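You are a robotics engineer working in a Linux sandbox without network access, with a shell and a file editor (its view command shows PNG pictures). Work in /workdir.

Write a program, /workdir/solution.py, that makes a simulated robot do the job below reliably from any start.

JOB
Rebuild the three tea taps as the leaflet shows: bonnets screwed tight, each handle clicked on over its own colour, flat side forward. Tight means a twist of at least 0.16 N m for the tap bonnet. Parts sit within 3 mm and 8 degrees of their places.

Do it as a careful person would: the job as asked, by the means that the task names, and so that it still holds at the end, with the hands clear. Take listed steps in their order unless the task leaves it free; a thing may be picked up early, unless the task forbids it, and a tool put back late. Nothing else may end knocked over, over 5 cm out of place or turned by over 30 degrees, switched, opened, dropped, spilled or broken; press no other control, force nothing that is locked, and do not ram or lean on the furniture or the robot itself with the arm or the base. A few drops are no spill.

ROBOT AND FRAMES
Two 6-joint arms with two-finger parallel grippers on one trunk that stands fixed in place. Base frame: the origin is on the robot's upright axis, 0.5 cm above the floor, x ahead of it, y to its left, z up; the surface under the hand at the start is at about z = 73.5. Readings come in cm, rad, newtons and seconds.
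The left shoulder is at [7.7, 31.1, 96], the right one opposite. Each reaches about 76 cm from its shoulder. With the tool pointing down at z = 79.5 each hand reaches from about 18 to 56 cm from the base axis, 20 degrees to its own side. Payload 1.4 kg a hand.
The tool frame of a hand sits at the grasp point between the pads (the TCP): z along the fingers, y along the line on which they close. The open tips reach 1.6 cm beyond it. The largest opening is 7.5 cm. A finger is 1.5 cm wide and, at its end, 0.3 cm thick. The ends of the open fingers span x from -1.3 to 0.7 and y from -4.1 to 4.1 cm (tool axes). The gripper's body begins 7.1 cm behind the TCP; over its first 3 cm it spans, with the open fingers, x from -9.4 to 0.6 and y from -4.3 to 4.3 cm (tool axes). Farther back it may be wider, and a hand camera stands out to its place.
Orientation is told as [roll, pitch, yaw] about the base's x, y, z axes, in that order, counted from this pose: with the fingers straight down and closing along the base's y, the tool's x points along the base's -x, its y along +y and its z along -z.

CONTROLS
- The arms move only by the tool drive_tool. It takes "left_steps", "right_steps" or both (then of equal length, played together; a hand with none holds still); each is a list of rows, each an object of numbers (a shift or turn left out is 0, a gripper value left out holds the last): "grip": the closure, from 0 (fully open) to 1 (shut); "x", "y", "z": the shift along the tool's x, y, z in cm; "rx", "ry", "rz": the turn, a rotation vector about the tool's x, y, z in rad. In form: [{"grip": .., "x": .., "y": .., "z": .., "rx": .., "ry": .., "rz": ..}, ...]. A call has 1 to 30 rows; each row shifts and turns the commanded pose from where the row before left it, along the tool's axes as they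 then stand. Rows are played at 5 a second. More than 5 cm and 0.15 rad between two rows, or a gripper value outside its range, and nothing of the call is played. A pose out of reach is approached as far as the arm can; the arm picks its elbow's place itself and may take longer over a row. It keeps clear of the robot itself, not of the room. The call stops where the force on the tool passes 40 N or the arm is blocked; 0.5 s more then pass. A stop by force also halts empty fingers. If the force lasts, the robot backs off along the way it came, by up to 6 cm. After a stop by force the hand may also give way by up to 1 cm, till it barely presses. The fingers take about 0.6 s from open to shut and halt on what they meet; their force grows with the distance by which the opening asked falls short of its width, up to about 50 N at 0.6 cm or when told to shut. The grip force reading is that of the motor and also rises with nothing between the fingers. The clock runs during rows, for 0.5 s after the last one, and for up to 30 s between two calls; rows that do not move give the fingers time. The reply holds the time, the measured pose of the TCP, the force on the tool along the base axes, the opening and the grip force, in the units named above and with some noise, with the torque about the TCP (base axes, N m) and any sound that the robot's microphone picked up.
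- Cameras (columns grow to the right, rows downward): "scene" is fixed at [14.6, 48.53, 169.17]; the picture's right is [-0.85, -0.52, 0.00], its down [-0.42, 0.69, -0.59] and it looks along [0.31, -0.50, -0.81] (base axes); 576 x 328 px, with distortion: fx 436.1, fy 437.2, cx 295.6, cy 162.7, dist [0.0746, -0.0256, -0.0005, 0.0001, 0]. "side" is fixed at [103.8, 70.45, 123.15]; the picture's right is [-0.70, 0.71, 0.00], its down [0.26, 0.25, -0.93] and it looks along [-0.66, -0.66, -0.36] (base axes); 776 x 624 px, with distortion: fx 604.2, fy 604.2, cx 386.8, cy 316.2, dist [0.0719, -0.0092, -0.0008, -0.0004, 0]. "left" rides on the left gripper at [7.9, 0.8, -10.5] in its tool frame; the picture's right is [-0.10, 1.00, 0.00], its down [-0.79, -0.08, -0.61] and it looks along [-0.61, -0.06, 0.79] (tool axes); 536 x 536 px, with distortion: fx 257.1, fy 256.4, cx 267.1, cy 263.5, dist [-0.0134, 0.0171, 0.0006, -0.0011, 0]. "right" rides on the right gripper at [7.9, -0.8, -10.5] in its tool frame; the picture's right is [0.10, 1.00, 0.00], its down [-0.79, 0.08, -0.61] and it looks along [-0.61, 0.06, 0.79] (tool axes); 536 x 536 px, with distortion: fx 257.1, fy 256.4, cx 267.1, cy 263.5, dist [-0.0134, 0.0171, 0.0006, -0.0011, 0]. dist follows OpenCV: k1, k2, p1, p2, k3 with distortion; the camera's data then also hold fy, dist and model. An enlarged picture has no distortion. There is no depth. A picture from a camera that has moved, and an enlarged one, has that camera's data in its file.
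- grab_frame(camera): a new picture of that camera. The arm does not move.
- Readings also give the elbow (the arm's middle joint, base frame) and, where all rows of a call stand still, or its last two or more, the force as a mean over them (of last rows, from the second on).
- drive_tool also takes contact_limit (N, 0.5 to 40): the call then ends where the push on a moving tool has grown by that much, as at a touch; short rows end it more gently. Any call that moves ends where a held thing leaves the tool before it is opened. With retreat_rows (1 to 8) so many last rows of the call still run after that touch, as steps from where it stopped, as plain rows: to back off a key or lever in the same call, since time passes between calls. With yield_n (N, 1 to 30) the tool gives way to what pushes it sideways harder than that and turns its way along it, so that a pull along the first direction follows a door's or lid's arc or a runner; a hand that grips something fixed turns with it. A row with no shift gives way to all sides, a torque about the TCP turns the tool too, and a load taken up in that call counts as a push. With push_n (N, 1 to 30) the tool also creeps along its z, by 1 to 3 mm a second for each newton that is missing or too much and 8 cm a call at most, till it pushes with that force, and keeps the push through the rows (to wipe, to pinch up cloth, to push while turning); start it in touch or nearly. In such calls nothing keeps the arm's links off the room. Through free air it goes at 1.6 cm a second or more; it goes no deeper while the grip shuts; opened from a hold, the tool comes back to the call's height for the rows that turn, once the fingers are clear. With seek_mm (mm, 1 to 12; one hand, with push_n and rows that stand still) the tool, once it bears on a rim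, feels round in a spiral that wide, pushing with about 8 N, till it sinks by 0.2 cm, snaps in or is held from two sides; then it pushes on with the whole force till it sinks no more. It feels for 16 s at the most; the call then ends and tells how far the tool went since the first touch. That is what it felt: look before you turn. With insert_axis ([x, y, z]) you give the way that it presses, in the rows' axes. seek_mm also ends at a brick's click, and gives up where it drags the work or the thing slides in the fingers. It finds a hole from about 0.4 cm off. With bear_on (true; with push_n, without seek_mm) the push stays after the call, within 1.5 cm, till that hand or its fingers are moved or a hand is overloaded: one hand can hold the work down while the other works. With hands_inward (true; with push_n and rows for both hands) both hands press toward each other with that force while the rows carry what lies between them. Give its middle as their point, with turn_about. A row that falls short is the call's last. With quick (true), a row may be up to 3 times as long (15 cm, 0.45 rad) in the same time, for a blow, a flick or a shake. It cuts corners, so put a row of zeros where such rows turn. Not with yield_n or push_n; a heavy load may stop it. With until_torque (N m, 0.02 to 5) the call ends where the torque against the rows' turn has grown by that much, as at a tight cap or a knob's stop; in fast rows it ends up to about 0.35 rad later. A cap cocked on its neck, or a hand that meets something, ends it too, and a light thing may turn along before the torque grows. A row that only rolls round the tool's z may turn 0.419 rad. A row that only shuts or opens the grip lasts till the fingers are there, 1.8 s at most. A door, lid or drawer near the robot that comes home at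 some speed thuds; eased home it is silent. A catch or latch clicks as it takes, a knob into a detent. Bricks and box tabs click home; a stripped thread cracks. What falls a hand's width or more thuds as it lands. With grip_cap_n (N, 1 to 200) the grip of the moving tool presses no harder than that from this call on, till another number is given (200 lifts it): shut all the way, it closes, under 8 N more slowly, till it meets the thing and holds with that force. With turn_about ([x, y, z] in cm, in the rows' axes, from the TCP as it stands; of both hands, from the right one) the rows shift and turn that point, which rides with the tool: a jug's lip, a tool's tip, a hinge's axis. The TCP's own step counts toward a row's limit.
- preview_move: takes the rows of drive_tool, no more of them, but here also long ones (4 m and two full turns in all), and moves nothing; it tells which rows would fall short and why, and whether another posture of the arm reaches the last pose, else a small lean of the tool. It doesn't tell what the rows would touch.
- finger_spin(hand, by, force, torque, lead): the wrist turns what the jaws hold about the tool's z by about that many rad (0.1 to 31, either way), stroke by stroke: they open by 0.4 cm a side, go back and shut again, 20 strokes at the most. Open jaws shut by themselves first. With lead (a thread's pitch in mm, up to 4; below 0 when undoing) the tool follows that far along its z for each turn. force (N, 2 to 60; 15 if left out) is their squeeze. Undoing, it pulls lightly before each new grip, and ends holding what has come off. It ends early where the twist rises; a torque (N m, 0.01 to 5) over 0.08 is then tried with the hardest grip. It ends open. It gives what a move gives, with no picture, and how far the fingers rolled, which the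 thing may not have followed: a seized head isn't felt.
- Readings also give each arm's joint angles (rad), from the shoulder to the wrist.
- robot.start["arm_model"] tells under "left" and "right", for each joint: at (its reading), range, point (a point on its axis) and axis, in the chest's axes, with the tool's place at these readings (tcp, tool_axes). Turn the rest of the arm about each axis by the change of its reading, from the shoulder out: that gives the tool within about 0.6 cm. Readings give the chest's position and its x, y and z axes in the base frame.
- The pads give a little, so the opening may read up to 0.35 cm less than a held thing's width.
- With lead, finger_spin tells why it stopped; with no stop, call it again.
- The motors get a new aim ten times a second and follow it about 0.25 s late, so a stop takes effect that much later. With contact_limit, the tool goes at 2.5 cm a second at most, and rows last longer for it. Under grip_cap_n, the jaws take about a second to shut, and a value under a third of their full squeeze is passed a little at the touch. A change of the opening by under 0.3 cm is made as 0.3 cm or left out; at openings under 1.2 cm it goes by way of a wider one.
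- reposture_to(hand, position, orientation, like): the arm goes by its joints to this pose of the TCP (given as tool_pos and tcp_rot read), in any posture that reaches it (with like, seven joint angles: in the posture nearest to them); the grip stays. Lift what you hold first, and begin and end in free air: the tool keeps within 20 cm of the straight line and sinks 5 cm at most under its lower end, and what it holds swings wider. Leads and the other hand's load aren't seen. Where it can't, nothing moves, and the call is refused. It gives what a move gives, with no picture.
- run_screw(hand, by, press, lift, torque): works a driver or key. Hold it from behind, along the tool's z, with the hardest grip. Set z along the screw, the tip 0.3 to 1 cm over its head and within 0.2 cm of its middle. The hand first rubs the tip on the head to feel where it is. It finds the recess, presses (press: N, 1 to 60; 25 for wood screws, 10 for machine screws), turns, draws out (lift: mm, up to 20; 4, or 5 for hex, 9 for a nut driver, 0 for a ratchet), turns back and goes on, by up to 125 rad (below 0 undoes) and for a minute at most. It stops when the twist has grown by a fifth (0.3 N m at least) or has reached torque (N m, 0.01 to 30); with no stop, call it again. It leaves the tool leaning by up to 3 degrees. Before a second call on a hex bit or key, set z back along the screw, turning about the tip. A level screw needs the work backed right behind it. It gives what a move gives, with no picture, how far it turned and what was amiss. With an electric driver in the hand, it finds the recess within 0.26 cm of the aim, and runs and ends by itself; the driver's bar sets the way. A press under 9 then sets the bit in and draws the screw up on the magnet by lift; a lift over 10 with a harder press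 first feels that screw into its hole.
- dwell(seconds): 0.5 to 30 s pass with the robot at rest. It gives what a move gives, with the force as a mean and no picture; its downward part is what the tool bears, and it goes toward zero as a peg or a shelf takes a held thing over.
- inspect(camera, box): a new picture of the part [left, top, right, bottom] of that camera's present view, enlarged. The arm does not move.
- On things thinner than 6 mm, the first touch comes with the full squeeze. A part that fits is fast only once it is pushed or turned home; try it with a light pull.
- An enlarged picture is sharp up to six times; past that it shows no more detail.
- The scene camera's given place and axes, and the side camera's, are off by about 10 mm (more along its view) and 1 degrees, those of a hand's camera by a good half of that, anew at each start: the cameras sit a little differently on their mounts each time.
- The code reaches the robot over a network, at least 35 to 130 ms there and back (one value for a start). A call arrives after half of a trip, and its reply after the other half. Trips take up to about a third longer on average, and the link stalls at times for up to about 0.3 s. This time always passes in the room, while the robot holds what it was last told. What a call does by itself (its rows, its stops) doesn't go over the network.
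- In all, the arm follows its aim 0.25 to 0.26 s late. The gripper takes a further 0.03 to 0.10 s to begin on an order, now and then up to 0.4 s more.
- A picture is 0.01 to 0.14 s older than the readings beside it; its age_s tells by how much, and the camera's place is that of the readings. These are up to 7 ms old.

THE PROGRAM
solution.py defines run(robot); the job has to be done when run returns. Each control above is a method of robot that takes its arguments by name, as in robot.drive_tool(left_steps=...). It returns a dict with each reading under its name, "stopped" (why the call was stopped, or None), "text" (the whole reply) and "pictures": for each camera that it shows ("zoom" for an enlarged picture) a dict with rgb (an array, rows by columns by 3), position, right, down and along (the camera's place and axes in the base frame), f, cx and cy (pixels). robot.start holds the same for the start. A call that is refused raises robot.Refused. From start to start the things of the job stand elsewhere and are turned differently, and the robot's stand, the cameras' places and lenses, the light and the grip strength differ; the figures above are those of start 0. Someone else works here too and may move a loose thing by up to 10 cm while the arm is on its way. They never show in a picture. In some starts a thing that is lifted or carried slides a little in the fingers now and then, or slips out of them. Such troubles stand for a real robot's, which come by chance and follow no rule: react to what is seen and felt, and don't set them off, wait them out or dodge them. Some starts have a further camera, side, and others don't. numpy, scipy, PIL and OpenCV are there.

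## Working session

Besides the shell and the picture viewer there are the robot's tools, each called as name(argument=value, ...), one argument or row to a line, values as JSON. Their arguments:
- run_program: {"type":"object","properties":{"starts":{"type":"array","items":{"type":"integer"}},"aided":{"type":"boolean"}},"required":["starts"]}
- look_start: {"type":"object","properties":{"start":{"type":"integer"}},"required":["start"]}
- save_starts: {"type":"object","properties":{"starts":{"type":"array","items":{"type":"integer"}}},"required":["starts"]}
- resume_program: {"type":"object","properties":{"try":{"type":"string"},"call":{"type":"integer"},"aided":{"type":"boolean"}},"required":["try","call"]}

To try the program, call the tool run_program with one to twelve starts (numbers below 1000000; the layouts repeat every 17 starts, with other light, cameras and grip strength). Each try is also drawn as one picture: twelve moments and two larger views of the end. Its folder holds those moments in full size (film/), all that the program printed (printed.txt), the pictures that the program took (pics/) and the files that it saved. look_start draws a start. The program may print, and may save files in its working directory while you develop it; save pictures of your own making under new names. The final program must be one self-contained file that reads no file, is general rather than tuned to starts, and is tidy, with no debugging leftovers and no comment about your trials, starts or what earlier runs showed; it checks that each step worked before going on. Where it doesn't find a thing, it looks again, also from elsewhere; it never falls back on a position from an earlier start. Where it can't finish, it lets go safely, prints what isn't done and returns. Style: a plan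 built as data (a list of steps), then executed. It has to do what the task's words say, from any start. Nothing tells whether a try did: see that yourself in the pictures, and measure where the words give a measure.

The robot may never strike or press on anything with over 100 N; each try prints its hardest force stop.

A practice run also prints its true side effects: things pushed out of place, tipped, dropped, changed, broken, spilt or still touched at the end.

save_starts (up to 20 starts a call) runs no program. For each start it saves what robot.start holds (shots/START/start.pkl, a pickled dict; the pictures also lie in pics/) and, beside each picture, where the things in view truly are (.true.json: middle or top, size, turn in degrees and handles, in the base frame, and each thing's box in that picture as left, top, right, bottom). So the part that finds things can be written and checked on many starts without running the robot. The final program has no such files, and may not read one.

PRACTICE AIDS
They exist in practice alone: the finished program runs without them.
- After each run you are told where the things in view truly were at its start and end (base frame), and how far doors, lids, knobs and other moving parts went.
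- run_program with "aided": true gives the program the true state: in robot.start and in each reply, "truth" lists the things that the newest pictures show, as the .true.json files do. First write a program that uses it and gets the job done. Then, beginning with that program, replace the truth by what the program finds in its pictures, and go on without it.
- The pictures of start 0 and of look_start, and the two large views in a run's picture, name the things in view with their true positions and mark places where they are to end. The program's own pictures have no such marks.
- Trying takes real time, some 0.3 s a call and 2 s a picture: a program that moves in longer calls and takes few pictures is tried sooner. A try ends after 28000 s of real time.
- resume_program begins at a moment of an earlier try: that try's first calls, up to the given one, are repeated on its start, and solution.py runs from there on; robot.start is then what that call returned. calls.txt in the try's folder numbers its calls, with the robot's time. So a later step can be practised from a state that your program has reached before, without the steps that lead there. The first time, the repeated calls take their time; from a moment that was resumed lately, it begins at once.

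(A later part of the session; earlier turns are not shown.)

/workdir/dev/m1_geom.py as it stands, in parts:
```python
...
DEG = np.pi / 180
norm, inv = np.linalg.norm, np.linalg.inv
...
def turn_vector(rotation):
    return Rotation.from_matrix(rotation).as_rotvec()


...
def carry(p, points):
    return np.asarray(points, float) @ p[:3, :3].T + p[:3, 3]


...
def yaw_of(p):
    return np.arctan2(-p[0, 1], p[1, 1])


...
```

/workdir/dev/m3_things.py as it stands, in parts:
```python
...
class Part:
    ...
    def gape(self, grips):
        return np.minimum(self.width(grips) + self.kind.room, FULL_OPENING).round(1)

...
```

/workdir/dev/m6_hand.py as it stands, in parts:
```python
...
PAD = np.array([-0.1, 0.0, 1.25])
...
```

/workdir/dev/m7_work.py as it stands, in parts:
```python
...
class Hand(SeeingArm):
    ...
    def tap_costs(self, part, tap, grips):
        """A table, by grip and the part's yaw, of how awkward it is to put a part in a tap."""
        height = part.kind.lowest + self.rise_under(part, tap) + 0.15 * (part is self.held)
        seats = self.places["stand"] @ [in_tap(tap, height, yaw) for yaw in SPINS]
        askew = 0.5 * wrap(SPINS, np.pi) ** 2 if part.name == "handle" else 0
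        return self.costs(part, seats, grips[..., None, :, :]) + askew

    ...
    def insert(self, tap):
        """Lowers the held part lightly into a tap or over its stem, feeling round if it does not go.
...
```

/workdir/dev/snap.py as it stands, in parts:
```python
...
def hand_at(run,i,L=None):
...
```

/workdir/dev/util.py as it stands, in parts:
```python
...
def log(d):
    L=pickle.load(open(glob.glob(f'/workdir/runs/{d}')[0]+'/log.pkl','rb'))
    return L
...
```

```bash
cd /workdir && python3 - <<'EOF'
import sys;sys.path.insert(0,'/workdir/dev')
from snap import *
L=util.log('027_start211')
for i in [170,172,175,176,177,180,183,185,186,187,188,191,395,396,397,398,399,400,401]:
    e=L[i]
    if e['kind']=='move': print(i,e['side'],e['read'][:3,3],(e['aim']-e['read'])[:3,3],turn_vector(e['aim'][:3,:3]@e['read'][:3,:3].T)/DEG,int(yaw_of(e['read'])/DEG),e['q'],e['r'][e['side']+'_ft_force'],e['r']['stopped'])
print(set(k for e in L if e['kind']=='move' for k in e['r']))
for i in (91,110):
    job,h,e=hand_at('027_start211',i,L);p=h.held;p.at=inv(h.tool)@e['fits'][0][1]
    print(carry(inv(p.at),PAD),h.tap_costs(p,'yellow',inv(p.at)),p.gape(inv(p.at)))
EOF
```

```text
170 left [27.225 13.094 79.8  ] [-0.2   -0.014  0.264] [-0.326 -0.769  0.095] -39 [ 0.681  0.179  2.421  0.251  1.578 -0.019] [1.4, -0.7, -1.2] None
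172 left [27.195 13.144 77.26 ] [-0.378  0.115 -0.233] [ 0.486  0.103 -0.009] -39 [ 0.683  0.274  2.443  0.147  1.586 -0.007] [1.1, 0.9, 0.9] None
175 left [26.965 13.204 77.35 ] [-0.048 -0.166  0.316] [-0.159 -0.949  0.06 ] -39 [ 0.689  0.255  2.467  0.127  1.592 -0.004] [1.4, -0.6, 0.1] None
176 left [26.935 13.244 77.1  ] [-0.471  0.167 -1.718] [0.95  0.364 0.031] -39 [ 0.69   0.263  2.471  0.114  1.593 -0.004] [-0.5, 1.1, 1.9] None
177 left [26.835 13.333 77.08 ] [-0.479  0.146 -1.909] [ 0.878  0.271 -0.043] -39 [ 0.69   0.263  2.472  0.118  1.594 -0.002] [0.3, 0.1, 0.4] None
180 left [26.786 13.335 77.39 ] [-0.603  0.265 -2.428] [1.436 0.849 0.013] -39 [ 0.691  0.245  2.48   0.12   1.594 -0.003] [0.5, 0.3, -0.3] None
183 left [26.422 13.662 79.03 ] [ 0.023 -0.192 -1.922] [0.448 0.119 0.168] -39 [ 0.69   0.169  2.48   0.196  1.592 -0.005] [-0.6, 0.2, -0.3] None
185 left [26.166 13.937 80.46 ] [-0.023 -0.188 -1.756] [0.328 0.078 0.033] -39 [ 0.688  0.107  2.473  0.265  1.592 -0.007] [-0.6, 0.4, -1.5] None
186 left [26.13  13.957 80.51 ] [ 0.013 -0.208 -1.806] [ 0.35   0.059 -0.062] -39 [ 0.688  0.103  2.474  0.267  1.592 -0.005] [1.0, 0.4, -0.3] None
187 left [26.177 14.049 87.29 ] [-0.059 -0.223 -1.668] [ 0.159 -0.113  0.019] -39 [ 0.685 -0.082  2.335  0.581  1.592 -0.009] [-0.3, 0.8, 0.2] None
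188 right [ 26.036 -38.117  97.481] [ 0.019 -0.005  0.037] [-0.067  0.102 -0.153] 0 [-0.346 -0.184  1.998  1.19   1.533 -0.341] [-0.5, 0.7, 1.3] None
191 left [26.914 13.424 81.43 ] [-0.671  0.087 -2.632] [ 1.491  0.871 -0.057] -39 [ 0.686  0.107  2.42   0.317  1.594 -0.006] [-0.5, -0.8, 0.7] None
395 right [ 26.041 -38.119  97.481] [ 0.028 -0.01   0.048] [-0.104  0.    -0.112] 0 [-0.346 -0.184  1.997  1.19   1.533 -0.341] [-0.1, 0.2, 0.6] None
396 right [ 26.038 -38.116  97.491] [ 0.032 -0.013  0.099] [-0.107  0.001 -0.091] 0 [-0.346 -0.184  1.997  1.191  1.533 -0.341] [-0.1, 0.2, 0.6] None
397 left [ 26.426  38.061 100.441] [-0.087 -0.185 -2.423] [ 0.35   0.727 -0.167] 0 [-0.339 -0.156  1.857  1.313  1.532 -0.337] [-0.9, -0.9, -0.5] None
398 left [ 26.426  38.051 100.501] [-0.087 -0.175 -2.483] [ 0.407  0.727 -0.16 ] 0 [-0.339 -0.155  1.854  1.315  1.531 -0.337] [-0.7, -1.0, -0.9] None
399 left [ 26.656  38.18  102.091] [-0.071 -0.249 -2.426] [ 0.3    0.61  -0.122] 0 [-0.342 -0.129  1.768  1.384  1.53  -0.339] [-1.5, -0.7, -1.3] None
400 right [ 26.039 -38.119  97.481] [ 0.028 -0.008  0.048] [-0.101 -0.001 -0.138] 0 [-0.346 -0.184  1.998  1.19   1.533 -0.341] [-1.0, -0.2, 0.3] None
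401 right [ 26.039 -38.119  97.491] [ 0.028 -0.008  0.038] [-0.101 -0.001 -0.138] 0 [-0.346 -0.184  1.997  1.191  1.533 -0.341] [-0.5, -0.8, 0.1] None
{"left joints allow a turn about the tool's z of", 'right_elbow', 'left hand out of reach, approached as far as the arm can', 'chest axes', 'left_elbow', 'truth', 'time', 'right_tcp_rot', 'left_ft_force', 'left_ft_torque', 'left_tcp_rot', 'left_mean force', 'right_gripper_force', 'chest position', 'right_ft_force', 'right_mean force', 'left_tool_pos', 'right_ft_torque', 'stopped', 'left_joint angles', 'right_grip_width', 'right_joint angles', 'right_tool_pos', 'left_grip_width', "right joints allow a turn about the tool's z of", 'left_gripper_force'}
[-0.029 -0.028  1.81 ] [  inf   inf   inf   inf 0.427 0.28  0.203 0.161 0.143 0.141 0.156 0.187 0.243 0.339 0.522   inf   inf   inf   inf   inf   inf   inf   inf   inf   inf   inf   inf   inf   inf   inf   inf   inf   inf
   inf   inf   inf] 3.8
[0.004 0.011 1.758] [inf inf inf inf inf inf inf inf inf inf inf inf inf inf inf inf inf inf inf inf inf inf inf inf inf inf inf inf inf inf inf inf inf inf inf inf] 3.8
```

View /workdir/runs/027_start211/film.png

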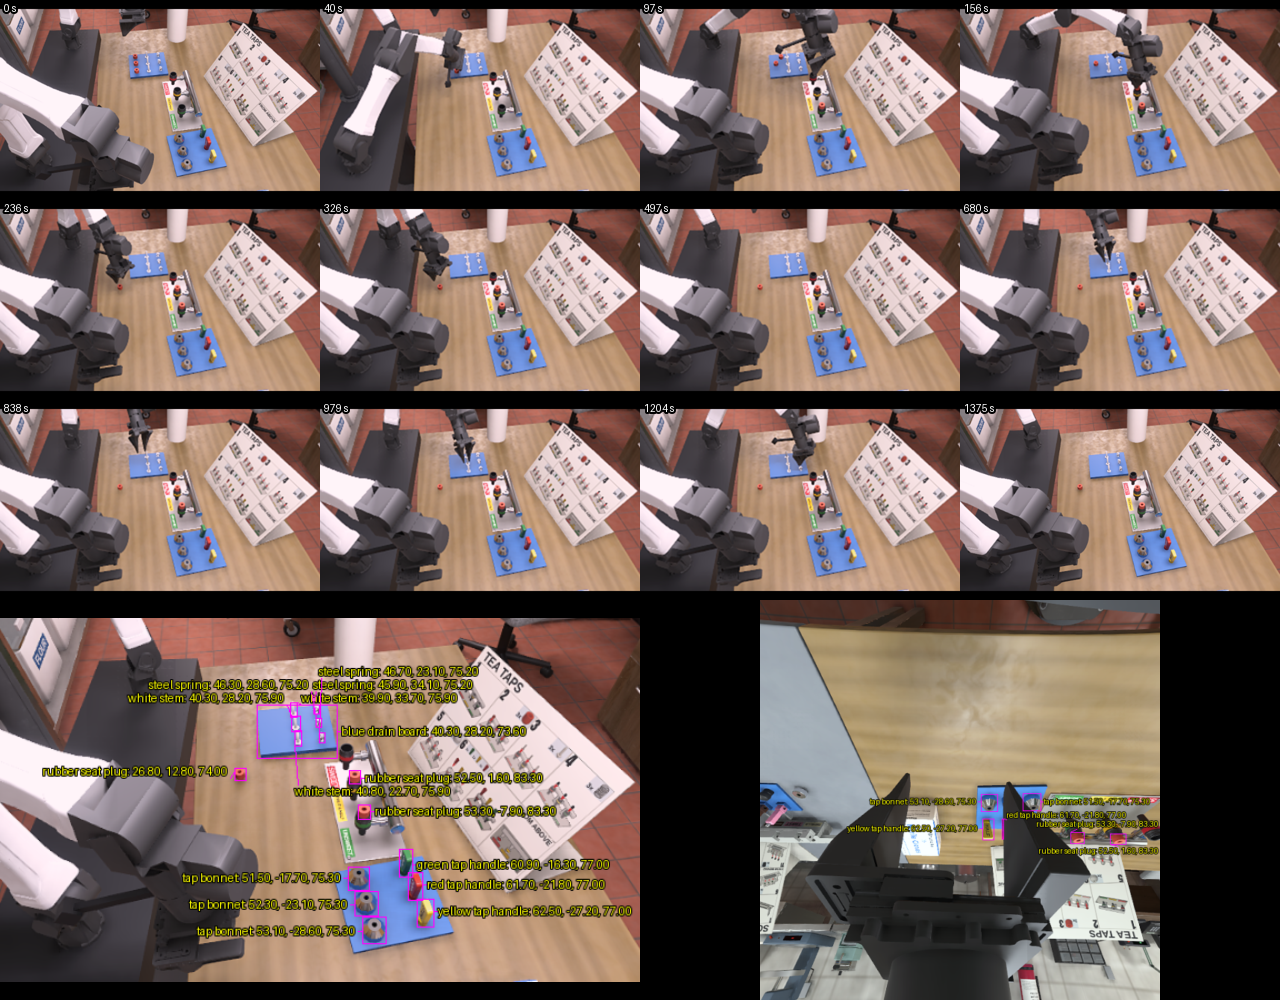

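```bash
cd /workdir && python3 dev/build.py dev && wc -l dev/m*.py solution.py && cat dev/m5_arm.py dev/m6_hand.py
```

```text
    91 dev/m1_geom.py
   228 dev/m2_shape.py
   154 dev/m3_things.py
   172 dev/m4_vision.py
   173 dev/m5_arm.py
   212 dev/m6_hand.py
   335 dev/m7_work.py
   107 dev/m8_stray.py
   244 dev/m9_job.py
  1792 solution.py
  3508 total
from m4_vision import *  #dev

# ---------------------------------------------------------------- moving an arm

JOINTS = [0, 1, 3, 4, 5, 6]
FRICTION_LAG = np.array([3, 15, 7, 7, 5, 4]) * 1e-3
BACKLASH = np.array([2.7, 0, 0, 0, 1, 0]) * 1e-3
STIFFNESS = np.array([80, 80, 80, 10, 10, 10]) * 100.0
LEAST_ROOM = np.array([0.05, 0.05, 0.2, 0.06, 0.15, 0.06])
EASY_ROOM = np.array([0.3, 0.3, 1.15, 0.3, 0.6, 0.3])
TURNING_COST = np.array([0.3, 0, 0, 0, 0.2, 0.08])


def tool_rotation(yaw, tilt):
    """Fingers down, then tilted so that they point outward along yaw; they close level."""
    return turn(UP * yaw) @ turn((0, -tilt, 0)) @ TOOL_DOWN


class Chain:
    """An arm's kinematics. Joint angles and poses may come in stacks."""

    def __init__(self, start, side):
        model = start["arm_model"][side]
        chest = pose(start["chest position"], Rotation.from_matrix(np.transpose(start["chest axes"])).as_matrix())
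        self.home, self.range = np.array(model["at"])[JOINTS], np.array(model["range"])[JOINTS].T
        self.ahead = self.home * (0, 1, 1, 1, 1, 0)
        self.points = carry(chest, model["point"])[JOINTS]
        self.axes = unit(np.array(model["axis"])[JOINTS]) @ chest[:3, :3].T
        self.tool = chest @ pose(model["tcp"], Rotation.from_matrix(np.transpose(model["tool_axes"])).as_matrix())

    def forward(self, angles):
        """The tool's pose and the Jacobian."""
        moved, points, axes = np.broadcast_to(np.eye(4), angles.shape[:-1] + (4, 4)), [], []
        for point, axis, angle in zip(self.points, self.axes, np.moveaxis(angles - self.home, -1, 0)):
            points.append(moved[..., :3, :3] @ point + moved[..., :3, 3])
            axes.append(moved[..., :3, :3] @ axis)
            screw = np.zeros((4, 4))
            screw[:3, :3], screw[:3, 3] = np.cross(np.eye(3), axis), np.cross(point, axis)
            angle = angle[..., None, None]
            moved = moved @ (np.eye(4) + np.sin(angle) * screw + (1 - np.cos(angle)) * (screw @ screw))
        tool, points, axes = moved @ self.tool, np.stack(points, -1), np.stack(axes, -1)
        return tool, np.concatenate([np.cross(axes, tool[..., :3, 3:] - points, axis=-2), axes], -2)

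    def solve(self, goals, seed=None):
        """Joint angles for poses, and how far (cm) they miss."""
        seed = self.ahead if seed is None else seed
        angles, weight = np.broadcast_to(seed, goals.shape[:-2] + (6,)), np.repeat([1.0, 20.0], 3)
        for _ in range(30):
            tool, jacobian = self.forward(angles)
            swing = turn_vector(goals[..., :3, :3] @ np.swapaxes(tool[..., :3, :3], -1, -2))
            error = np.concatenate([(goals - tool)[..., :3, 3], swing], -1) * weight
            if abs(error).max() < 1e-3:
                break
            pull = np.swapaxes(jacobian, -1, -2) * weight
            step = np.linalg.solve(pull @ np.swapaxes(pull, -1, -2) + 0.5 * np.eye(6), pull @ error[..., None])[..., 0]
            angles = np.clip(angles + step / np.maximum(1, abs(step).max(-1, keepdims=True) / 0.3),
                             self.range[0] + (0, 0, 0.1, 0, 0, 0), self.range[1])
        return angles, norm(error, axis=-1)

    def strain(self, goals):
        """How near poses bring the joints to their ends and the elbow to stretching; inf out of reach."""
        angles, miss = self.solve(goals)
        room = np.minimum(angles - self.range[0], self.range[1] - angles)
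        reached = (miss < 0.05) & (room > LEAST_ROOM).all(-1)
        strain = np.maximum(1 - room / EASY_ROOM, 0) ** 2 + TURNING_COST * (angles - self.ahead) ** 2
        return np.where(reached, strain.sum(-1), np.inf)


class Arm:
    """Moves an arm whose joints lag and sag, and whose hand is turned against its readings by skew."""

    def __init__(self, robot, side):
        self.robot, self.side, self.chain = robot, side, Chain(robot.start, side)
        self.skew, self.sag, self.angles = np.eye(4), np.zeros(6), self.chain.home
        self.take(robot.start)
        self.aim, self.adrift = self.read, False

    def take(self, reply):
        own = {key.split("_", 1)[1]: value for key, value in reply.items() if key.startswith(self.side + "_")}
        self.read = pose(own["tool_pos"], Rotation.from_euler("xyz", own["tcp_rot"]).as_matrix() @ TOOL_DOWN)
        motors = self.chain.solve(self.read, np.array(own["joint angles"])[JOINTS])[0]
        self.angles = np.clip(self.angles, motors - BACKLASH, motors + BACKLASH)
        self.posture = self.chain.forward(self.angles)[0]
        self.force, self.torque = np.array(own["ft_force"]), np.array(own["ft_torque"])
        self.opening, self.stopped = own["grip_width"], reply.get("stopped")
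        note_move(self, reply)  #dev

    @property
    def tool(self):
        return self.posture @ self.skew

    def play(self, aims, opening=None, **options):
        """Leads the commanded pose through the aims."""
        rows = []
        for aim in aims:
            twist = to_twist(inv(self.aim) @ aim)
            count = int(max(norm(twist[:3]) / 4.9, norm(twist[3:]) / 0.145)) + 1
            for k in range(count):
                row = np.r_[turn(-twist[3:] * k / count) @ twist[:3], twist[3:]] / count
                rows.append(dict(zip(("x", "y", "z", "rx", "ry", "rz"), row.tolist())))
            self.aim = aim
        if opening is not None:
            rows[0]["grip"] = float(np.clip(1 - opening / FULL_OPENING, 0, 1))
        for first in range(0, len(rows), 30):
            self.take(self.robot.drive_tool(**{self.side + "_steps": rows[first:first + 30]}, **options))
            if self.stopped:
                self.aim, self.adrift = self.read, True
                break

    def regain_aim(self):
        """A stop leaves the commanded pose unknown. Going by the joints to where the tool is sets it anew."""
        here, rotation = self.read, Rotation.from_matrix(self.read[:3, :3] @ TOOL_DOWN)
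        with contextlib.suppress(self.robot.Refused):
            self.take(self.robot.reposture_to(hand=self.side, position=here[:3, 3].tolist(),
                                              orientation=rotation.as_euler("xyz").tolist(),
                                              like=np.insert(self.angles, 2, 0).tolist()))
            self.aim, self.adrift = here, bool(self.stopped)
            say('   REGAIN', len(LOG) - 1, to_twist(inv(here) @ self.read) * [1, 1, 1, 57, 57, 57])  #dev

    def follow(self, poses, push=0.0, learn=0.0, **options):
        """Takes the tool through poses, ahead by what friction holds back and by what it takes to push down
        (N). The share learn of the miss that remains is put down to sag."""
        before, trend, aims = self.angles, 0, []
        for angles in self.chain.solve(np.array(poses) @ inv(self.skew))[0]:
            trend = np.clip(trend + (angles - before) / 0.0025, -2, 2)
            load = -push * self.chain.forward(angles)[1][2] / STIFFNESS
            aims.append(self.chain.forward(angles + (FRICTION_LAG + BACKLASH) * np.tanh(trend) + self.sag + load)[0])
            before = angles
        self.play(aims, **options)
        if not self.stopped:
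            self.sag = np.clip(self.sag + learn * np.clip(before - self.angles, -0.01, 0.01), -0.02, 0.02)

    def relax(self):
        self.follow([self.tool])

    def grip(self, opening, squeeze=15):
        """Moves the fingers and waits till they rest."""
        self.play([self.aim], opening, grip_cap_n=squeeze)
        for _ in range(6):
            before = self.opening
            if abs(before - opening) < 0.15:
                break
            self.take(self.robot.dwell(seconds=0.5))
            if abs(self.opening - before) < 0.03:
                break

    def line(self, start, goal, step):
        shift, swing = (goal - start)[:3, 3], turn_vector(goal[:3, :3] @ start[:3, :3].T)
        count = int(max(norm(shift) / step, norm(swing) / 0.12)) + 1
        return [pose(start[:3, 3] + share * shift, turn(share * swing) @ start[:3, :3])
                for share in np.arange(1, count + 1) / count]

    def arc(self, start, goal):
        """The way between two poses on which all joints turn evenly."""
        first, last = self.chain.solve(np.array([start, goal]) @ inv(self.skew))[0]
        count = int(norm((last - first) / (0.06, 0.07, 0.08, 0.12, 0.12, 0.13))) + 2
        return list(self.chain.forward(np.linspace(first, last, count)[1:])[0] @ self.skew)

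    def go(self, goal, step=3.0, **options):
        self.follow(self.line(self.tool, goal, step), **options)

    def misses(self, goal, point):
        """How far (cm) this point of the tool frame is from where goal puts it; height and turn count less."""
        shift = carry(goal, point) - carry(self.tool, point)
        return max(norm(shift * (1, 1, 0.5)), 4 * norm(to_twist(inv(goal) @ self.tool)[3:]))

    def settle(self, goal, point, within):
        """Closes in on a pose. Gives the miss that is left."""
        for _ in range(5):
            if self.misses(goal, point) < within:
                break
            self.go(goal, step=1.0, learn=0.2)
        return self.misses(goal, point)
from m5_arm import *  #dev

# ---------------------------------------------------------------- an arm with its camera

PAD = np.array([-0.1, 0.0, 1.25])
ALONG_FINGERS = np.array([np.sin(23 * DEG), 0, np.cos(23 * DEG)])
TABLE_HEIGHT = 73.5
HOME_AREA = list(itertools.product((0, 27), (-53, 53)))


class Trouble(Exception):
    """A step did not work."""


class SeeingArm(Arm):
    """Readings are off by more than the parts allow, so each arm keeps the places of the stand and the
    boards as its own camera last showed them, and looks again after every longer move."""

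    def __init__(self, robot, side, parts):
        self.parts, self.places, self.seen_from = parts, {}, {}
        super().__init__(robot, side)
        self.outward = 1 if side == "left" else -1
        self.wide = View(robot.start["pictures"][side])
        self.mount = inv(self.read) @ self.wide.stated

    @property
    def camera(self):
        return self.tool @ self.mount

    @property
    def held(self):
        return next((part for part in self.parts if part.on == self.side), None)

    def frame(self, name):
        return self.tool if name == self.side else self.places[name]

    def where(self, part):
        return self.frame(part.on) @ part.at

    def nearest(self, point):
        """The stand or board that is nearest to a point."""
        return min(self.places, key=lambda name: distance_to(placed(FIXTURE_SHAPES[name], self.places[name]), point[None], 99.0))

    def landmark(self, name):
        """The stand or a board with the parts that are steady on it."""
        return FIXTURE_SHAPES[name] + [solid for part in self.parts if part.on == name and part.steady
                                       for solid in placed(part.shape, part.at)]

    def things(self, but=None):
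        """All on the table but a part or a landmark."""
        shapes = [placed(FIXTURE_SHAPES[name], at) for name, at in self.places.items() if name != but]
        shapes += [placed(part.shape, self.where(part)) for part in self.parts
                   if part.on in self.places and part is not but and not (part.on == but and part.steady)]
        return sum(shapes, [])

    def sight(self, view, but=None):
        load = placed(self.held.shape, self.held.at) if self.held not in (None, but) else []
        return Sight(view, self.camera, self.things(but) + placed(hand_shape(round(self.opening, 1)) + load, self.tool))

    def picture(self, points=None):
        """The whole view, or an enlargement that holds these points."""
        low, high = np.zeros(2), self.wide.size
        if points is not None:
            pixels = self.wide.project(carry(inv(self.camera), points))
            half = np.clip(np.ptp(pixels, axis=0).max() / 2 + 22, 60, high.min() / 2)
            middle = np.clip((pixels.min(0) + pixels.max(0)) / 2, half, high - half)
            low, high = middle - half, middle + half
        reply = self.robot.inspect(camera=self.side, box=[int(edge) for edge in (*low, *high)])
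        note_pic(self, reply, mount=self.mount, places=dict(self.places), zoom=points is not None, parts=[(p.name, p.on, p.at, p.colour) for p in self.parts], fits=[])  #dev
        return View(reply["pictures"]["zoom"])

    def calibrate(self):
        """Finds how the camera sits on the hand from where it shows the fingers."""
        doubt = spread((0.35, 0.35, 0.7), 0.4 * DEG, self.mount)
        fit = locate(hand_shape(self.opening), np.eye(4), doubt, Sight(self.picture(), self.mount, ()), 36)
        say('mount', self.side, to_twist(fit.pose) * [1, 1, 1, 57, 57, 57], fit.support)  #dev
        if fit.support > 0.55:
            self.mount = inv(fit.pose) @ self.mount
        return fit.support > 0.55

    def anchor(self, name, at):
        """What stands on the table is level: any lean that it seems to have is the hand's."""
        level = about(self.tool[:3, 3], align(at[:3, 2], UP))
        self.skew = inv(self.posture) @ level @ self.tool
        self.places[name], self.seen_from[name] = level @ at, self.tool

    def find(self, name, view):
        """Searches a picture for the stand or a board."""
        sight = self.sight(view, name)
        if name == "stand":
            guesses = match_pattern(sight, stand_pattern(), TABLE_HEIGHT + 1, np.arange(-60, 61, 5) * DEG)
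        else:
            spots = match_pattern(sight, board_pattern(), TABLE_HEIGHT + 1, np.arange(-45, 45, 5) * DEG)
            guesses = [spot @ flat_pose(0, 0, 0, k * np.pi / 2) for spot in spots for k in range(4)]
        fits = []
        for guess in (raised(guess, -1) for guess in guesses):
            doubt = spread(1.0, (0, 0, 0.1)) + spread(0.5, 3 * DEG, inv(guess) @ self.tool)
            fits.append(locate(self.landmark(name), guess, doubt, sight, 10))
        fit = max(fits, key=lambda fit: fit.support * min(fit.count, 150))
        note_fit(name, fit)  #dev
        say('find', len(LOG) - 1, self.side, name, np.array([f.support for f in fits]), fit.count)  #dev
        found = fit.support > 0.5 and fit.count > 100
        if found:
            self.anchor(name, fit.pose)
        return found

    def look(self, name):
        """Measures the place of the stand or a board afresh."""
        guess, gone = self.places[name], to_twist(inv(self.seen_from.get(name, np.eye(4))) @ self.tool)
        far = min(norm(gone[:3]) + 15 * norm(gone[3:]), 25)
        doubt = spread(0.15 + 0.04 * far, (0.3 + 0.07 * far) * DEG, inv(guess) @ self.tool)
        fit = locate(self.landmark(name), guess, doubt, self.sight(self.picture(), name), 8 + far)
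        note_fit(name, fit)  #dev
        say('   look', len(LOG) - 1, name, fit.support, fit.count, 'shift', carry(fit.pose @ inv(guess), self.tool[:3, 3]) - self.tool[:3, 3], to_twist(inv(guess) @ fit.pose)[3:] / DEG)  #dev
        seen = fit.support > 0.4 and fit.count > 60
        if seen:
            self.anchor(name, fit.pose)
        return seen

    def examine(self, part, doubt, others=()):
        """Fits a part to an enlarged picture; doubt is a covariance in the part's frame. Unless the fit is
        a good one, the other poses are tried as well. A stray plug is also tried the other way up.
        Gives by how much the fit is better than it has to be, or 0."""
        def fitted(at, doubt):
            squash = min(self.opening + 0.13, 2.3) / 2.3 if (part.name, part.on) == ("plug", self.side) else 1
            return locate(placed(part.shape, inv(at) @ np.diag([1, squash, 1, 1]) @ at), frame @ at, doubt, sight, reach)

        frame, fits = self.frame(part.on), []
        sight = self.sight(self.picture(corners_of(placed(part.shape, self.where(part)))), part)
        reach = 0.65 * sight.view.f / norm((self.where(part) - self.camera)[:3, 3])
        for at in (part.at, *others):
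            tipped = lean_of(frame @ at) if part.tap else 0
            fit = fitted(at, doubt + spread(0.5 * tipped, 0.3 * tipped))
            fits.append(fit._replace(support=(fit.support - 0.03 * bool(fits)) * min(fit.count / 50, 1)))
            if fits[0].support > part.kind.support + 0.15:
                break
        fit = max(fits, key=lambda fit: fit.support)
        if part.name == "plug" and part.stray:
            flipped = fitted(inv(frame) @ fit.pose @ about(part.middle, TOOL_DOWN), spread(0.3, 0.1, pose(part.middle)))
            if (flipped.support - 0.3) * flipped.count > (fit.support - 0.3) * fit.count + 8:
                fit = flipped
                fits.append(fit); say('   FLIPPED')  #dev
        note_fit(self.parts.index(part), fit); guess = self.where(part)  #dev
        say('   examine', len(LOG) - 1, part.name, part.on, fit.support, fit.count, 'moved', carry(fit.pose, part.middle) - carry(guess, part.middle), turn_vector((fit.pose @ inv(guess))[:3, :3]) / DEG, 'alt', [f is fit for f in fits].index(True), true_near(part, fit.pose))  #dev
        if fit.support > part.kind.support:
            part.at = inv(frame) @ fit.pose
        return max(fit.support - part.kind.support, 0)

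    def colours(self, points):
        """The colours that the camera shows at these points; zero where it does not show them."""
        view = self.picture(points)
        pixels = view.project(carry(inv(self.camera), points))[None].astype(np.float32)
        shown = view.shows(pixels[0]) & ~hidden(placed(hand_shape(self.opening), self.tool), points, self.camera[:3, 3], 0.2)
        return chroma(cv2.remap(cv2.medianBlur(view.smooth, 5), pixels, None, cv2.INTER_LINEAR))[0] * shown[:, None]

    def outline(self, opening):
        """Points all over the fingers, the gripper's body and the camera."""
        points = [carry(self.mount, list(itertools.product((-2, 0, 2), (-2, 0, 2), (-3, 0.5))))]
        for solid, _ in hand_shape(round(opening, 1)):
            for corners in (block.points for block in getattr(solid, "solids", [solid])):
                points += [(a + b) / 2 for a, b in itertools.combinations_with_replacement(corners, 2)]
        return np.unique(np.vstack(points).round(1), axis=0)

    def clearance(self, poses, points, but=None):
        """For each pose of the tool, how far these points of it surely stay from the table and the things."""
        places = np.vstack([carry(p, points) for p in poses])
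        table = self.places[self.nearest(poses[0][:3, 3])][2, 3]
        gaps = np.minimum(distance_to(self.things(but), places), places[:, 2] - table)
        return (gaps.reshape(len(poses), -1) - 0.05 * norm((points - PAD) * (1, 0, 1), axis=1)).min(1)

    def overhang(self, poses):
        """For each pose of the tool, how far the hand stands out from the area between the robot and the things
        of the job. Anything may stand beyond that area."""
        sides = ConvexHull(np.vstack([corners_of(self.things())[:, :2], HOME_AREA])).equations
        bulk = np.vstack([corners_of(hand_shape(0)[:2]), self.mount[:3, 3] * 1.2])
        places = poses[:, :2, :3] @ bulk.T + poses[:, :2, 3:]
        return (sides[:, :2] @ places + sides[:, 2:]).max((1, 2)).clip(0)

    def costs(self, part, ats, grips, least_gap=0.1):
        """How awkward it is to come down to a part at these poses in these grips (stacks that broadcast); inf where
        it can't be done."""
        poses = ats @ grips
        flat, gapes = poses.reshape(-1, 4, 4), np.broadcast_to(part.gape(grips), poses.shape[:-2]).ravel()
        costs = 0.5 * (1 + flat[:, 2, :3] @ ALONG_FINGERS) + 3 * flat[:, 2, 1] ** 2 + (self.overhang(flat) / 3.3) ** 4
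        costs[(flat[:, 2, 2] > -0.25) | (abs(flat[:, 2, 1]) > 0.5) | (costs > 4)] = np.inf
        for height, weight in ((0, 1.0), (2.5, 0.2), (5.5, 0.2)):
            if (live := np.isfinite(costs)).any():
                costs[live] += weight * self.chain.strain(raised(flat[live], height) @ inv(self.skew))
            for gape in np.unique(gapes[np.isfinite(costs)]):
                live = np.isfinite(costs) & (gapes == gape)
                gap = self.clearance(raised(flat[live], height + 0.3), self.outline(gape), part)
                costs[live] += weight * np.where(gap > least_gap, (0.8 - gap).clip(0) ** 2 + 30 * (0.1 - gap).clip(0), np.inf)
        return costs.reshape(poses.shape[:-2])

    def travel(self, goal, opening=None):
        """Up, across and down, as high as it takes to stay clear of things."""
        if self.adrift:
            self.regain_aim()
        load = corners_of(placed(self.held.shape, self.held.at) if self.held else [])[::3]
        points, ends = np.vstack([self.outline(max(self.opening, opening or 0)), load]), (self.tool, goal)
        for height in min(end[2, 3] for end in ends) + np.arange(0, 24, 1.5):
            tops = [raised(end, max(height - end[2, 3], 0)) for end in ends]
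            across = self.arc(*tops)
            if not self.places or self.clearance([tops[0], *across], points).min() > 1.6:
                break
        self.follow(self.line(self.tool, tops[0], 2) + across + self.line(tops[1], goal, 2), learn=0.3, opening=opening)
        if self.stopped:
            raise Trouble("the arm was stopped on its way")

    def stand_at(self, x, y, z, yaw, tilt, opening=None):
        """Goes to a pose given for the left arm, or to its mirror image."""
        self.travel(pose((x, y * self.outward, z), tool_rotation(yaw * self.outward * DEG, tilt * DEG)), opening)
```

```bash
cd /workdir && cat dev/m7_work.py
```

```text
from m6_hand import *  #dev

# ---------------------------------------------------------------- handling parts

TILTS = np.arange(-177, 180, 5) * DEG
SPINS = np.arange(-180, 180, 10) * DEG
FEELING = ((0, 0), (0, 0), (0.13, 0), (-0.13, 0), (0, 0.13), (0, -0.13), (0.26, 0), (-0.26, 0))
STROKE = 90 * DEG
TIGHT_READING = 0.34
LIGHT_PUSH, HARDEST_PUSH = 4, 30


@functools.cache
def grips_on(kind):
    """Poses of the tool in a part's frame, in a table. Its rows: by the part's sides at each tilt, then by its
    ends. Its columns: turned about the part's axis."""
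    holds = [(kind.hold if abs(tilt) < 135 * DEG else kind.size[2] / 2, tool_rotation(0, tilt)) for tilt in TILTS]
    holds += [(min(kind.size[2] / 2, 0.7 * kind.hold), turn((side * np.pi / 2, 0, 0))) for side in (1, -1)]
    return np.array([[flat_pose(0, 0, z, spin) @ pose(-rotation @ PAD, rotation) for spin in SPINS]
                     for z, rotation in holds])


def in_tap(tap, z, yaw=0.0):
    return flat_pose(0, TAPS[tap], z, yaw)


def cheapest(costs):
    return np.unravel_index(costs.argmin(), costs.shape)


class Hand(SeeingArm):
    """Takes, fits, screws and presses parts."""

    def take(self, reply):
        super().take(reply)
        for sound in re.findall("snap|pop", str(reply.get("heard"))) if self.held else ():
            self.held.fast = sound == "snap" and self.held.name == "handle"

    def play(self, aims, opening=None, **options):
        super().play(aims, opening, **options)
        if self.held and opening is None:
            if self.stopped:
                self.take(self.robot.dwell(seconds=1))
            if self.opening < 0.7 * self.held.width(inv(self.held.at)) - 0.15:
                self.lose(self.held, "slipped out of the fingers")

    def mark_lost(self, part):
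        """Notes that a part is lost, and where in the stand's frame it was last."""
        part.on, part.at, part.tap = None, inv(self.places["stand"]) @ self.where(part), None

    def lose(self, part, how):
        self.mark_lost(part)
        raise Trouble(f"the {part.name} {how}")

    def grip_costs(self, part, at):
        """How awkward each grip is on a part at this pose. A handle is taken by its flats, edges or ends."""
        grips = grips_on(part.kind)
        usable = abs(grips[..., :3, 1]).max(-1) > (0.999 if part.name == "handle" else 0)
        costs = np.full(usable.shape, np.inf)
        if not self.held:
            costs[usable] = self.costs(part, at, grips[usable], least_gap=-0.35)
        return costs

    def rise_under(self, part, tap):
        """How far a stem's seat is raised by a plug that stands proud in the tap."""
        return sum(plug.rise for plug in self.parts if (part.name, plug.name, plug.tap) == ("stem", "plug", tap) and plug.proud)

    def tap_costs(self, part, tap, grips):
        """A table, by grip and the part's yaw, of how awkward it is to put a part in a tap."""
        height = part.kind.lowest + self.rise_under(part, tap) + 0.15 * (part is self.held)
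        seats = self.places["stand"] @ [in_tap(tap, height, yaw) for yaw in SPINS]
        askew = 0.5 * wrap(SPINS, np.pi) ** 2 if part.name == "handle" else 0
        return self.costs(part, seats, grips[..., None, :, :]) + askew

    def must_see(self, name):
        """Looks at the stand or a board; if need be from farther back, and then returns."""
        if not self.look(name):
            here = inv(self.places[name]) @ self.tool
            self.travel(pose(self.tool[:3, 3] + (-9, 0, 4), tool_rotation(wrap(yaw_of(self.tool)) / 2, 15 * DEG)))
            if not (self.look(name) or self.find(name, self.picture())):
                raise Trouble(f"the {name} is not in sight")
            self.travel(self.places[name] @ here)

    def servo(self, name, goal, point=PAD, within=0.1):
        """Takes the tool to a pose given in the frame of the stand or a board, and checks by looking."""
        for _ in range(3):
            self.settle(self.places[name] @ goal, point, within)
            self.look(name)
            say('   servo miss', carry(self.places[name] @ goal, point) - carry(self.tool, point))  #dev
            if self.misses(self.places[name] @ goal, point) < 1.4 * within:
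                break

    def lower(self, goal, force):
        """Sinks to goal in short steps. Where it sticks, it aims lower, and only then pushes ever harder, up to
        force (N): in free air a push would throw the tool aside. Gives the last push."""
        lead = push = 0
        for _ in range(50):
            left = (self.tool - goal)[2, 3]
            if left < 0.08 or push > force:
                break
            self.follow([raised(goal, max(left - 0.3, 0) - lead)], push=push)
            say('      lower', len(LOG) - 1, push, carry(self.tool, PAD) - carry(goal, PAD), self.force, self.opening, lead)  #dev
            if left - (self.tool - goal)[2, 3] > 0.1:
                lead, push = 0, max(push - 1, 0)
            elif push or lead > 0.3:
                lead, push = 0, push + 2
            else:
                lead += 0.2
        return push

    def bear(self, goal, push):
        """Pushes down with this force, at the height where the tool is, over goal."""
        self.follow([raised(goal, (self.tool - goal)[2, 3])], push=push)
        say('      push', len(LOG) - 1, push, carry(self.tool, PAD) - carry(goal, PAD), self.force, self.opening)  #dev

    def see_resting(self, part):
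        """Measures a part that lies loose, or in its tap, where it may have sunk or tipped."""
        if not part.tap:
            doubt = ((0.5, 0.5, 0.3), 0.08) if part.stray else ((0.15, 0.15, 0.03), (0.005, 0.005, 0.05))
            nearby = [pose(turn(UP * way)[0]) @ part.at for way in SPINS[::6]]
            return self.examine(part, spread(*doubt, pose(part.middle, part.at[:3, :3].T)), nearby * part.stray)
        sunk = [in_tap(part.tap, z, yaw_of(part.at)) for z in np.arange(part.kind.seat, part.kind.entered + 0.5, 0.55)]
        tipped = [in_tap(part.tap, min(part.kind.entered, 9.3) + lean / 2) @ pose(rotation=turn(lean * turn(UP * way)[0]))
                  for lean, step in ((0.2, 4), (0.45, 3), (0.7, 2), (0.95, 2)) for way in SPINS[::step]
                  if part.name not in ("handle", "spring")]
        return self.examine(part, spread((0.05, 0.05, 0.3), (0.03, 0.03, 0.15)), sunk + tipped)

    def see_tap(self, tap):
        """Measures the parts that show in a tap, from the top down."""
        inside = [part for part in reversed(self.parts) if part.tap == tap]
        self.look("stand")
        for part in inside:
            if part.fast and part.name != "handle":
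                break
            if not (self.see_resting(part) or self.held):
                self.mark_lost(part)
            if part.tap: say('   NOW', part.at[:3, 3] - (0, TAPS[tap], 0), int(lean_of(part.at) / DEG), int(yaw_of(part.at) / DEG))  #dev
            if part.tap and part.name != "spring":
                break
        if not all(part.tap for part in inside):
            raise Trouble(f"a part did not stay in the {tap} tap")

    def see_held(self):
        """Measures the held part, which may have swung or slid between the pads."""
        part = self.held
        doubt = spread(0.05, (0.015, 0.06, 0.015), inv(part.at) @ pose(PAD)) * (1 + 8 * part.stray) + spread((0, 0, 0.2), 0)
        swung = [about(PAD, turn((0, swing, 0))) @ part.at for swing in (-0.44, -0.22, 0.22, 0.44)]
        return self.examine(part, doubt, [*swung, inv(self.tool) @ raised(self.where(part), -0.7)])

    def come_over(self, part, grip):
        """Brings the open fingers to just above a part and measures where it is."""
        top = corners_of(placed(part.shape, part.at))[:, 2].max() - carry(part.at @ grip, PAD)[2] + 0.8
        for _ in range(2):
            self.travel(raised(self.where(part) @ grip, top + 3), part.gape(grip))
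            (self.look if part.stray else self.must_see)(part.on)
            if self.misses(raised(self.where(part) @ grip, top + 3), PAD) < 2.5:
                break
        self.servo(part.on, raised(part.at @ grip, top + 0.7), within=0.2)
        if not self.see_resting(part):
            self.lose(part, "is not where it was")

    def close_on(self, part, grip):
        """Brings the fingers down round a part and shuts them."""
        self.settle(raised(self.where(part) @ grip, (self.tool - self.where(part) @ grip)[2, 3]), PAD, 0.35)
        self.go(raised(self.where(part) @ grip, 0.1), step=0.6, learn=0.3)
        if part.stray:
            self.settle(self.where(part) @ grip, PAD, 0.14)
        else:
            self.servo(part.on, part.at @ grip)
        self.relax()
        self.grip(0, part.kind.squeeze)
        say('   closed', len(LOG) - 1, self.opening, carry(self.tool, PAD) - carry(self.where(part) @ grip, PAD))  #dev
        if abs(self.opening - part.width(grip)) > 0.45:
            self.grip(part.gape(grip))
            raise Trouble(f"the fingers missed the {part.name}")

    def take_hold(self, part, grip):
        self.come_over(part, grip)
        self.close_on(part, grip)
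        part.on, part.at = self.side, inv(self.tool) @ self.where(part)
        part.at[1, 3] -= carry(part.at @ grip, PAD)[1]

    def pick(self, part, grip):
        self.take_hold(part, grip)
        part.tap, part.fast = None, False
        self.go(raised(self.tool, 3), step=0.5)

    def let_go(self, ground, tap=None):
        """Opens the fingers and lifts them clear of the part."""
        part = self.held
        at = inv(self.places[ground]) @ self.where(part)
        self.grip(part.gape(inv(part.at)))
        part.on, part.at, part.tap, part.stray = ground, at, tap, not tap
        self.go(raised(self.tool, 3.5), step=0.7, learn=0.3)

    def leave_in(self, tap):
        self.look("stand")
        self.let_go("stand", tap)
        self.see_tap(tap)

    def insert(self, tap):
        """Lowers the held part lightly into a tap or over its stem, feeling round if it does not go.
        Gives the tool's pose in the stand's frame at which the part would be seated."""
        part, kind, rise = self.held, self.held.kind, self.rise_under(self.held, tap)
        spin = self.tap_costs(part, tap, inv(part.at)).argmin()

        def goal(z):
            return in_tap(tap, z + rise, SPINS[spin]) @ inv(part.at)

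        def check_grip():
            self.see_held()
            if np.isinf(self.tap_costs(part, tap, inv(part.at))[spin]):
                raise Trouble(f"the {part.name} has moved in the fingers")

        self.travel(self.places["stand"] @ goal(kind.clear + 3))
        self.must_see("stand")
        check_grip()
        for ahead, aside in FEELING:
            nudge = pose(turn(UP * yaw_of(goal(0))) @ (ahead, aside, 0))
            self.servo("stand", nudge @ goal(kind.clear + 0.45), part.at[:3, 3])
            check_grip()
            stand = self.places["stand"] @ nudge
            if self.settle(stand @ goal(kind.clear + 0.35), part.at[:3, 3], 0.13) < 0.35:
                self.lower(stand @ goal(kind.entered - 0.4), LIGHT_PUSH)
            say('   LOWERED', ahead, aside, (self.tool - stand @ goal(0))[2, 3] + rise)  #dev
            self.see_held()
            at = inv(stand) @ self.where(part)
            if at[2, 3] < kind.entered + rise and lean_of(at) < 7 * DEG:
                return goal(kind.seat - rise)
            self.go(raised(self.tool, kind.clear + rise + 0.45 - at[2, 3]), step=0.5)
            if self.adrift:
                break
        self.go(raised(self.tool, 2.5), step=0.5)
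        self.see_tap(tap)
        raise Trouble(f"the {part.name} does not go into the {tap} tap")

    def ease_down(self, goal):
        """Sets the held spring square on the stem's flange: if it falls or rocks there, it may jump off."""
        self.look("stand")
        part, goal = self.held, self.places["stand"] @ goal
        for slack in np.linspace(1, 1.8, 16):
            self.go(raised(goal, 0.4))
            self.go(goal, learn=0.25)
            say('      ease', carry(self.tool, PAD) - carry(goal, PAD), lean_of(self.where(part)) / DEG)  #dev
            miss = norm((self.where(part) - goal @ part.at)[:3, 3])
            if miss < 0.12 * slack and lean_of(self.where(part)) < 0.45 * slack * DEG:
                break
        self.see_held()
        if lean_of(self.where(part)) > 4.5 * DEG:
            raise Trouble("the spring has turned in the fingers")

    def press_home(self, plug):
        """Pushes a plug down with the held stem, at last somewhat harder than that took, and notes how far it went."""
        goal = self.insert(plug.tap)
        goal = self.places["stand"] @ goal
        push = self.lower(goal, HARDEST_PUSH)
        for more in (4, 7, 9):
            self.bear(goal, min(push + more, HARDEST_PUSH))
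        self.bear(goal, 3)
        self.look("stand")
        lowest = inv(self.places["stand"]) @ self.tool
        self.go(raised(self.tool, 5), step=0.5)
        self.see_held()
        plug.at = in_tap(plug.tap, (lowest @ self.held.at)[2, 3] - plug.kind.size[2])
        say('   PRESSED', plug.at[2, 3])  #dev

    def screw_stroke(self, part, readings):
        """Turns the gripped bonnet clockwise, in short steps once the torque rises. Adds to the readings of the
        torque (N m) about its axis and tells whether it has come tight."""
        axis, first, turned = carry(self.places["stand"], (0, TAPS[part.tap], 0)), self.tool, 0.0
        while turned < STROKE - 0.01:
            angles = turned + np.linspace(0, min((5 if max(readings[-3:]) > 0.15 else 15) * DEG, STROKE - turned), 4)[1:]
            start, turned = raised(first, (self.tool - first)[2, 3]), angles[-1]
            poses = [about(axis, turn(-UP * angle)) @ start for angle in angles]
            self.follow(poses, push=3)
            readings.append((self.torque + np.cross(self.tool[:3, 3] - axis, self.force) / 100)[2])
            say('      tw', len(LOG) - 1, turned / DEG, 'lag', wrap(yaw_of(self.tool) - yaw_of(poses[-1])) / DEG, 'tz', readings[-1], carry(self.tool, PAD) - carry(poses[-1], PAD), self.force, self.opening)  #dev
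            if readings[-2] > TIGHT_READING - 0.1 and readings[-1] > TIGHT_READING:
                return True
            if self.stopped or self.misses(poses[-1], PAD) > 0.7:
                break
        return False

    def screw(self, part, grip):
        """Screws a bonnet down, stroke by stroke. Tells whether it has come tight."""
        readings = [0.0]
        self.come_over(part, grip)
        for _ in range(14):
            part.at = in_tap(part.tap, part.at[2, 3])
            say('   STROKE', part.at[2, 3])  #dev
            self.close_on(part, grip)
            first = self.tool
            tight = self.screw_stroke(part, readings)
            self.relax()
            self.grip(part.gape(grip) + 0.4)
            if tight or self.adrift:
                break
            back = np.linspace(wrap(yaw_of(self.tool) - yaw_of(first)), 0, 14)
            self.follow([self.where(part) @ flat_pose(0, 0, 0.2, angle) @ grip for angle in back])
            self.examine(part, spread((0.05, 0.05, 0.3), 0.03))
        self.go(raised(self.tool, 3.5), step=0.7)
        return tight

    def click_on(self, part, grip):
        """Turns a handle on its stem till its flat side is forward, and presses till it clicks."""
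        self.take_hold(part, grip)
        for _ in range(4):
            self.look("stand")
            self.see_held()
            at = inv(self.places["stand"]) @ self.where(part)
            askew = wrap(yaw_of(at), np.pi)
            goal = self.places["stand"] @ in_tap(part.tap, at[2, 3], yaw_of(at) - askew) @ inv(part.at)
            say('   askew', askew / DEG, lean_of(at) / DEG, at[:3, 3])  #dev
            if abs(askew) < 2 * DEG and lean_of(at) < 2 * DEG:
                break
            left = np.linspace(askew, 0, 2 + int(abs(askew) / (4 * DEG)))[1:]
            self.follow([about((goal @ part.at)[:3, 3], turn(UP * angle)) @ goal for angle in left], push=1)
        for push in range(6, HARDEST_PUSH + 1, 2):
            if part.fast or (goal - self.tool)[2, 3] > 0.9:
                break
            self.bear(goal, push)
        self.bear(goal, 3)
        self.relax()
        self.leave_in(part.tap)

    def back_off(self):
        """Frees the hand after a step that did not work."""
        self.relax()
        if not self.held:
            self.grip(min(self.opening + 1, FULL_OPENING))
        self.go(raised(self.tool, np.clip(TABLE_HEIGHT + 24 - self.tool[2, 3], 0, 5)), step=0.7)

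    def park(self):
        if self.tool[0, 3] > 28 or self.tool[1, 3] * self.outward < 35 or self.tool[2, 3] < 94:
            self.stand_at(26, 38, 97, 0, 10)
```

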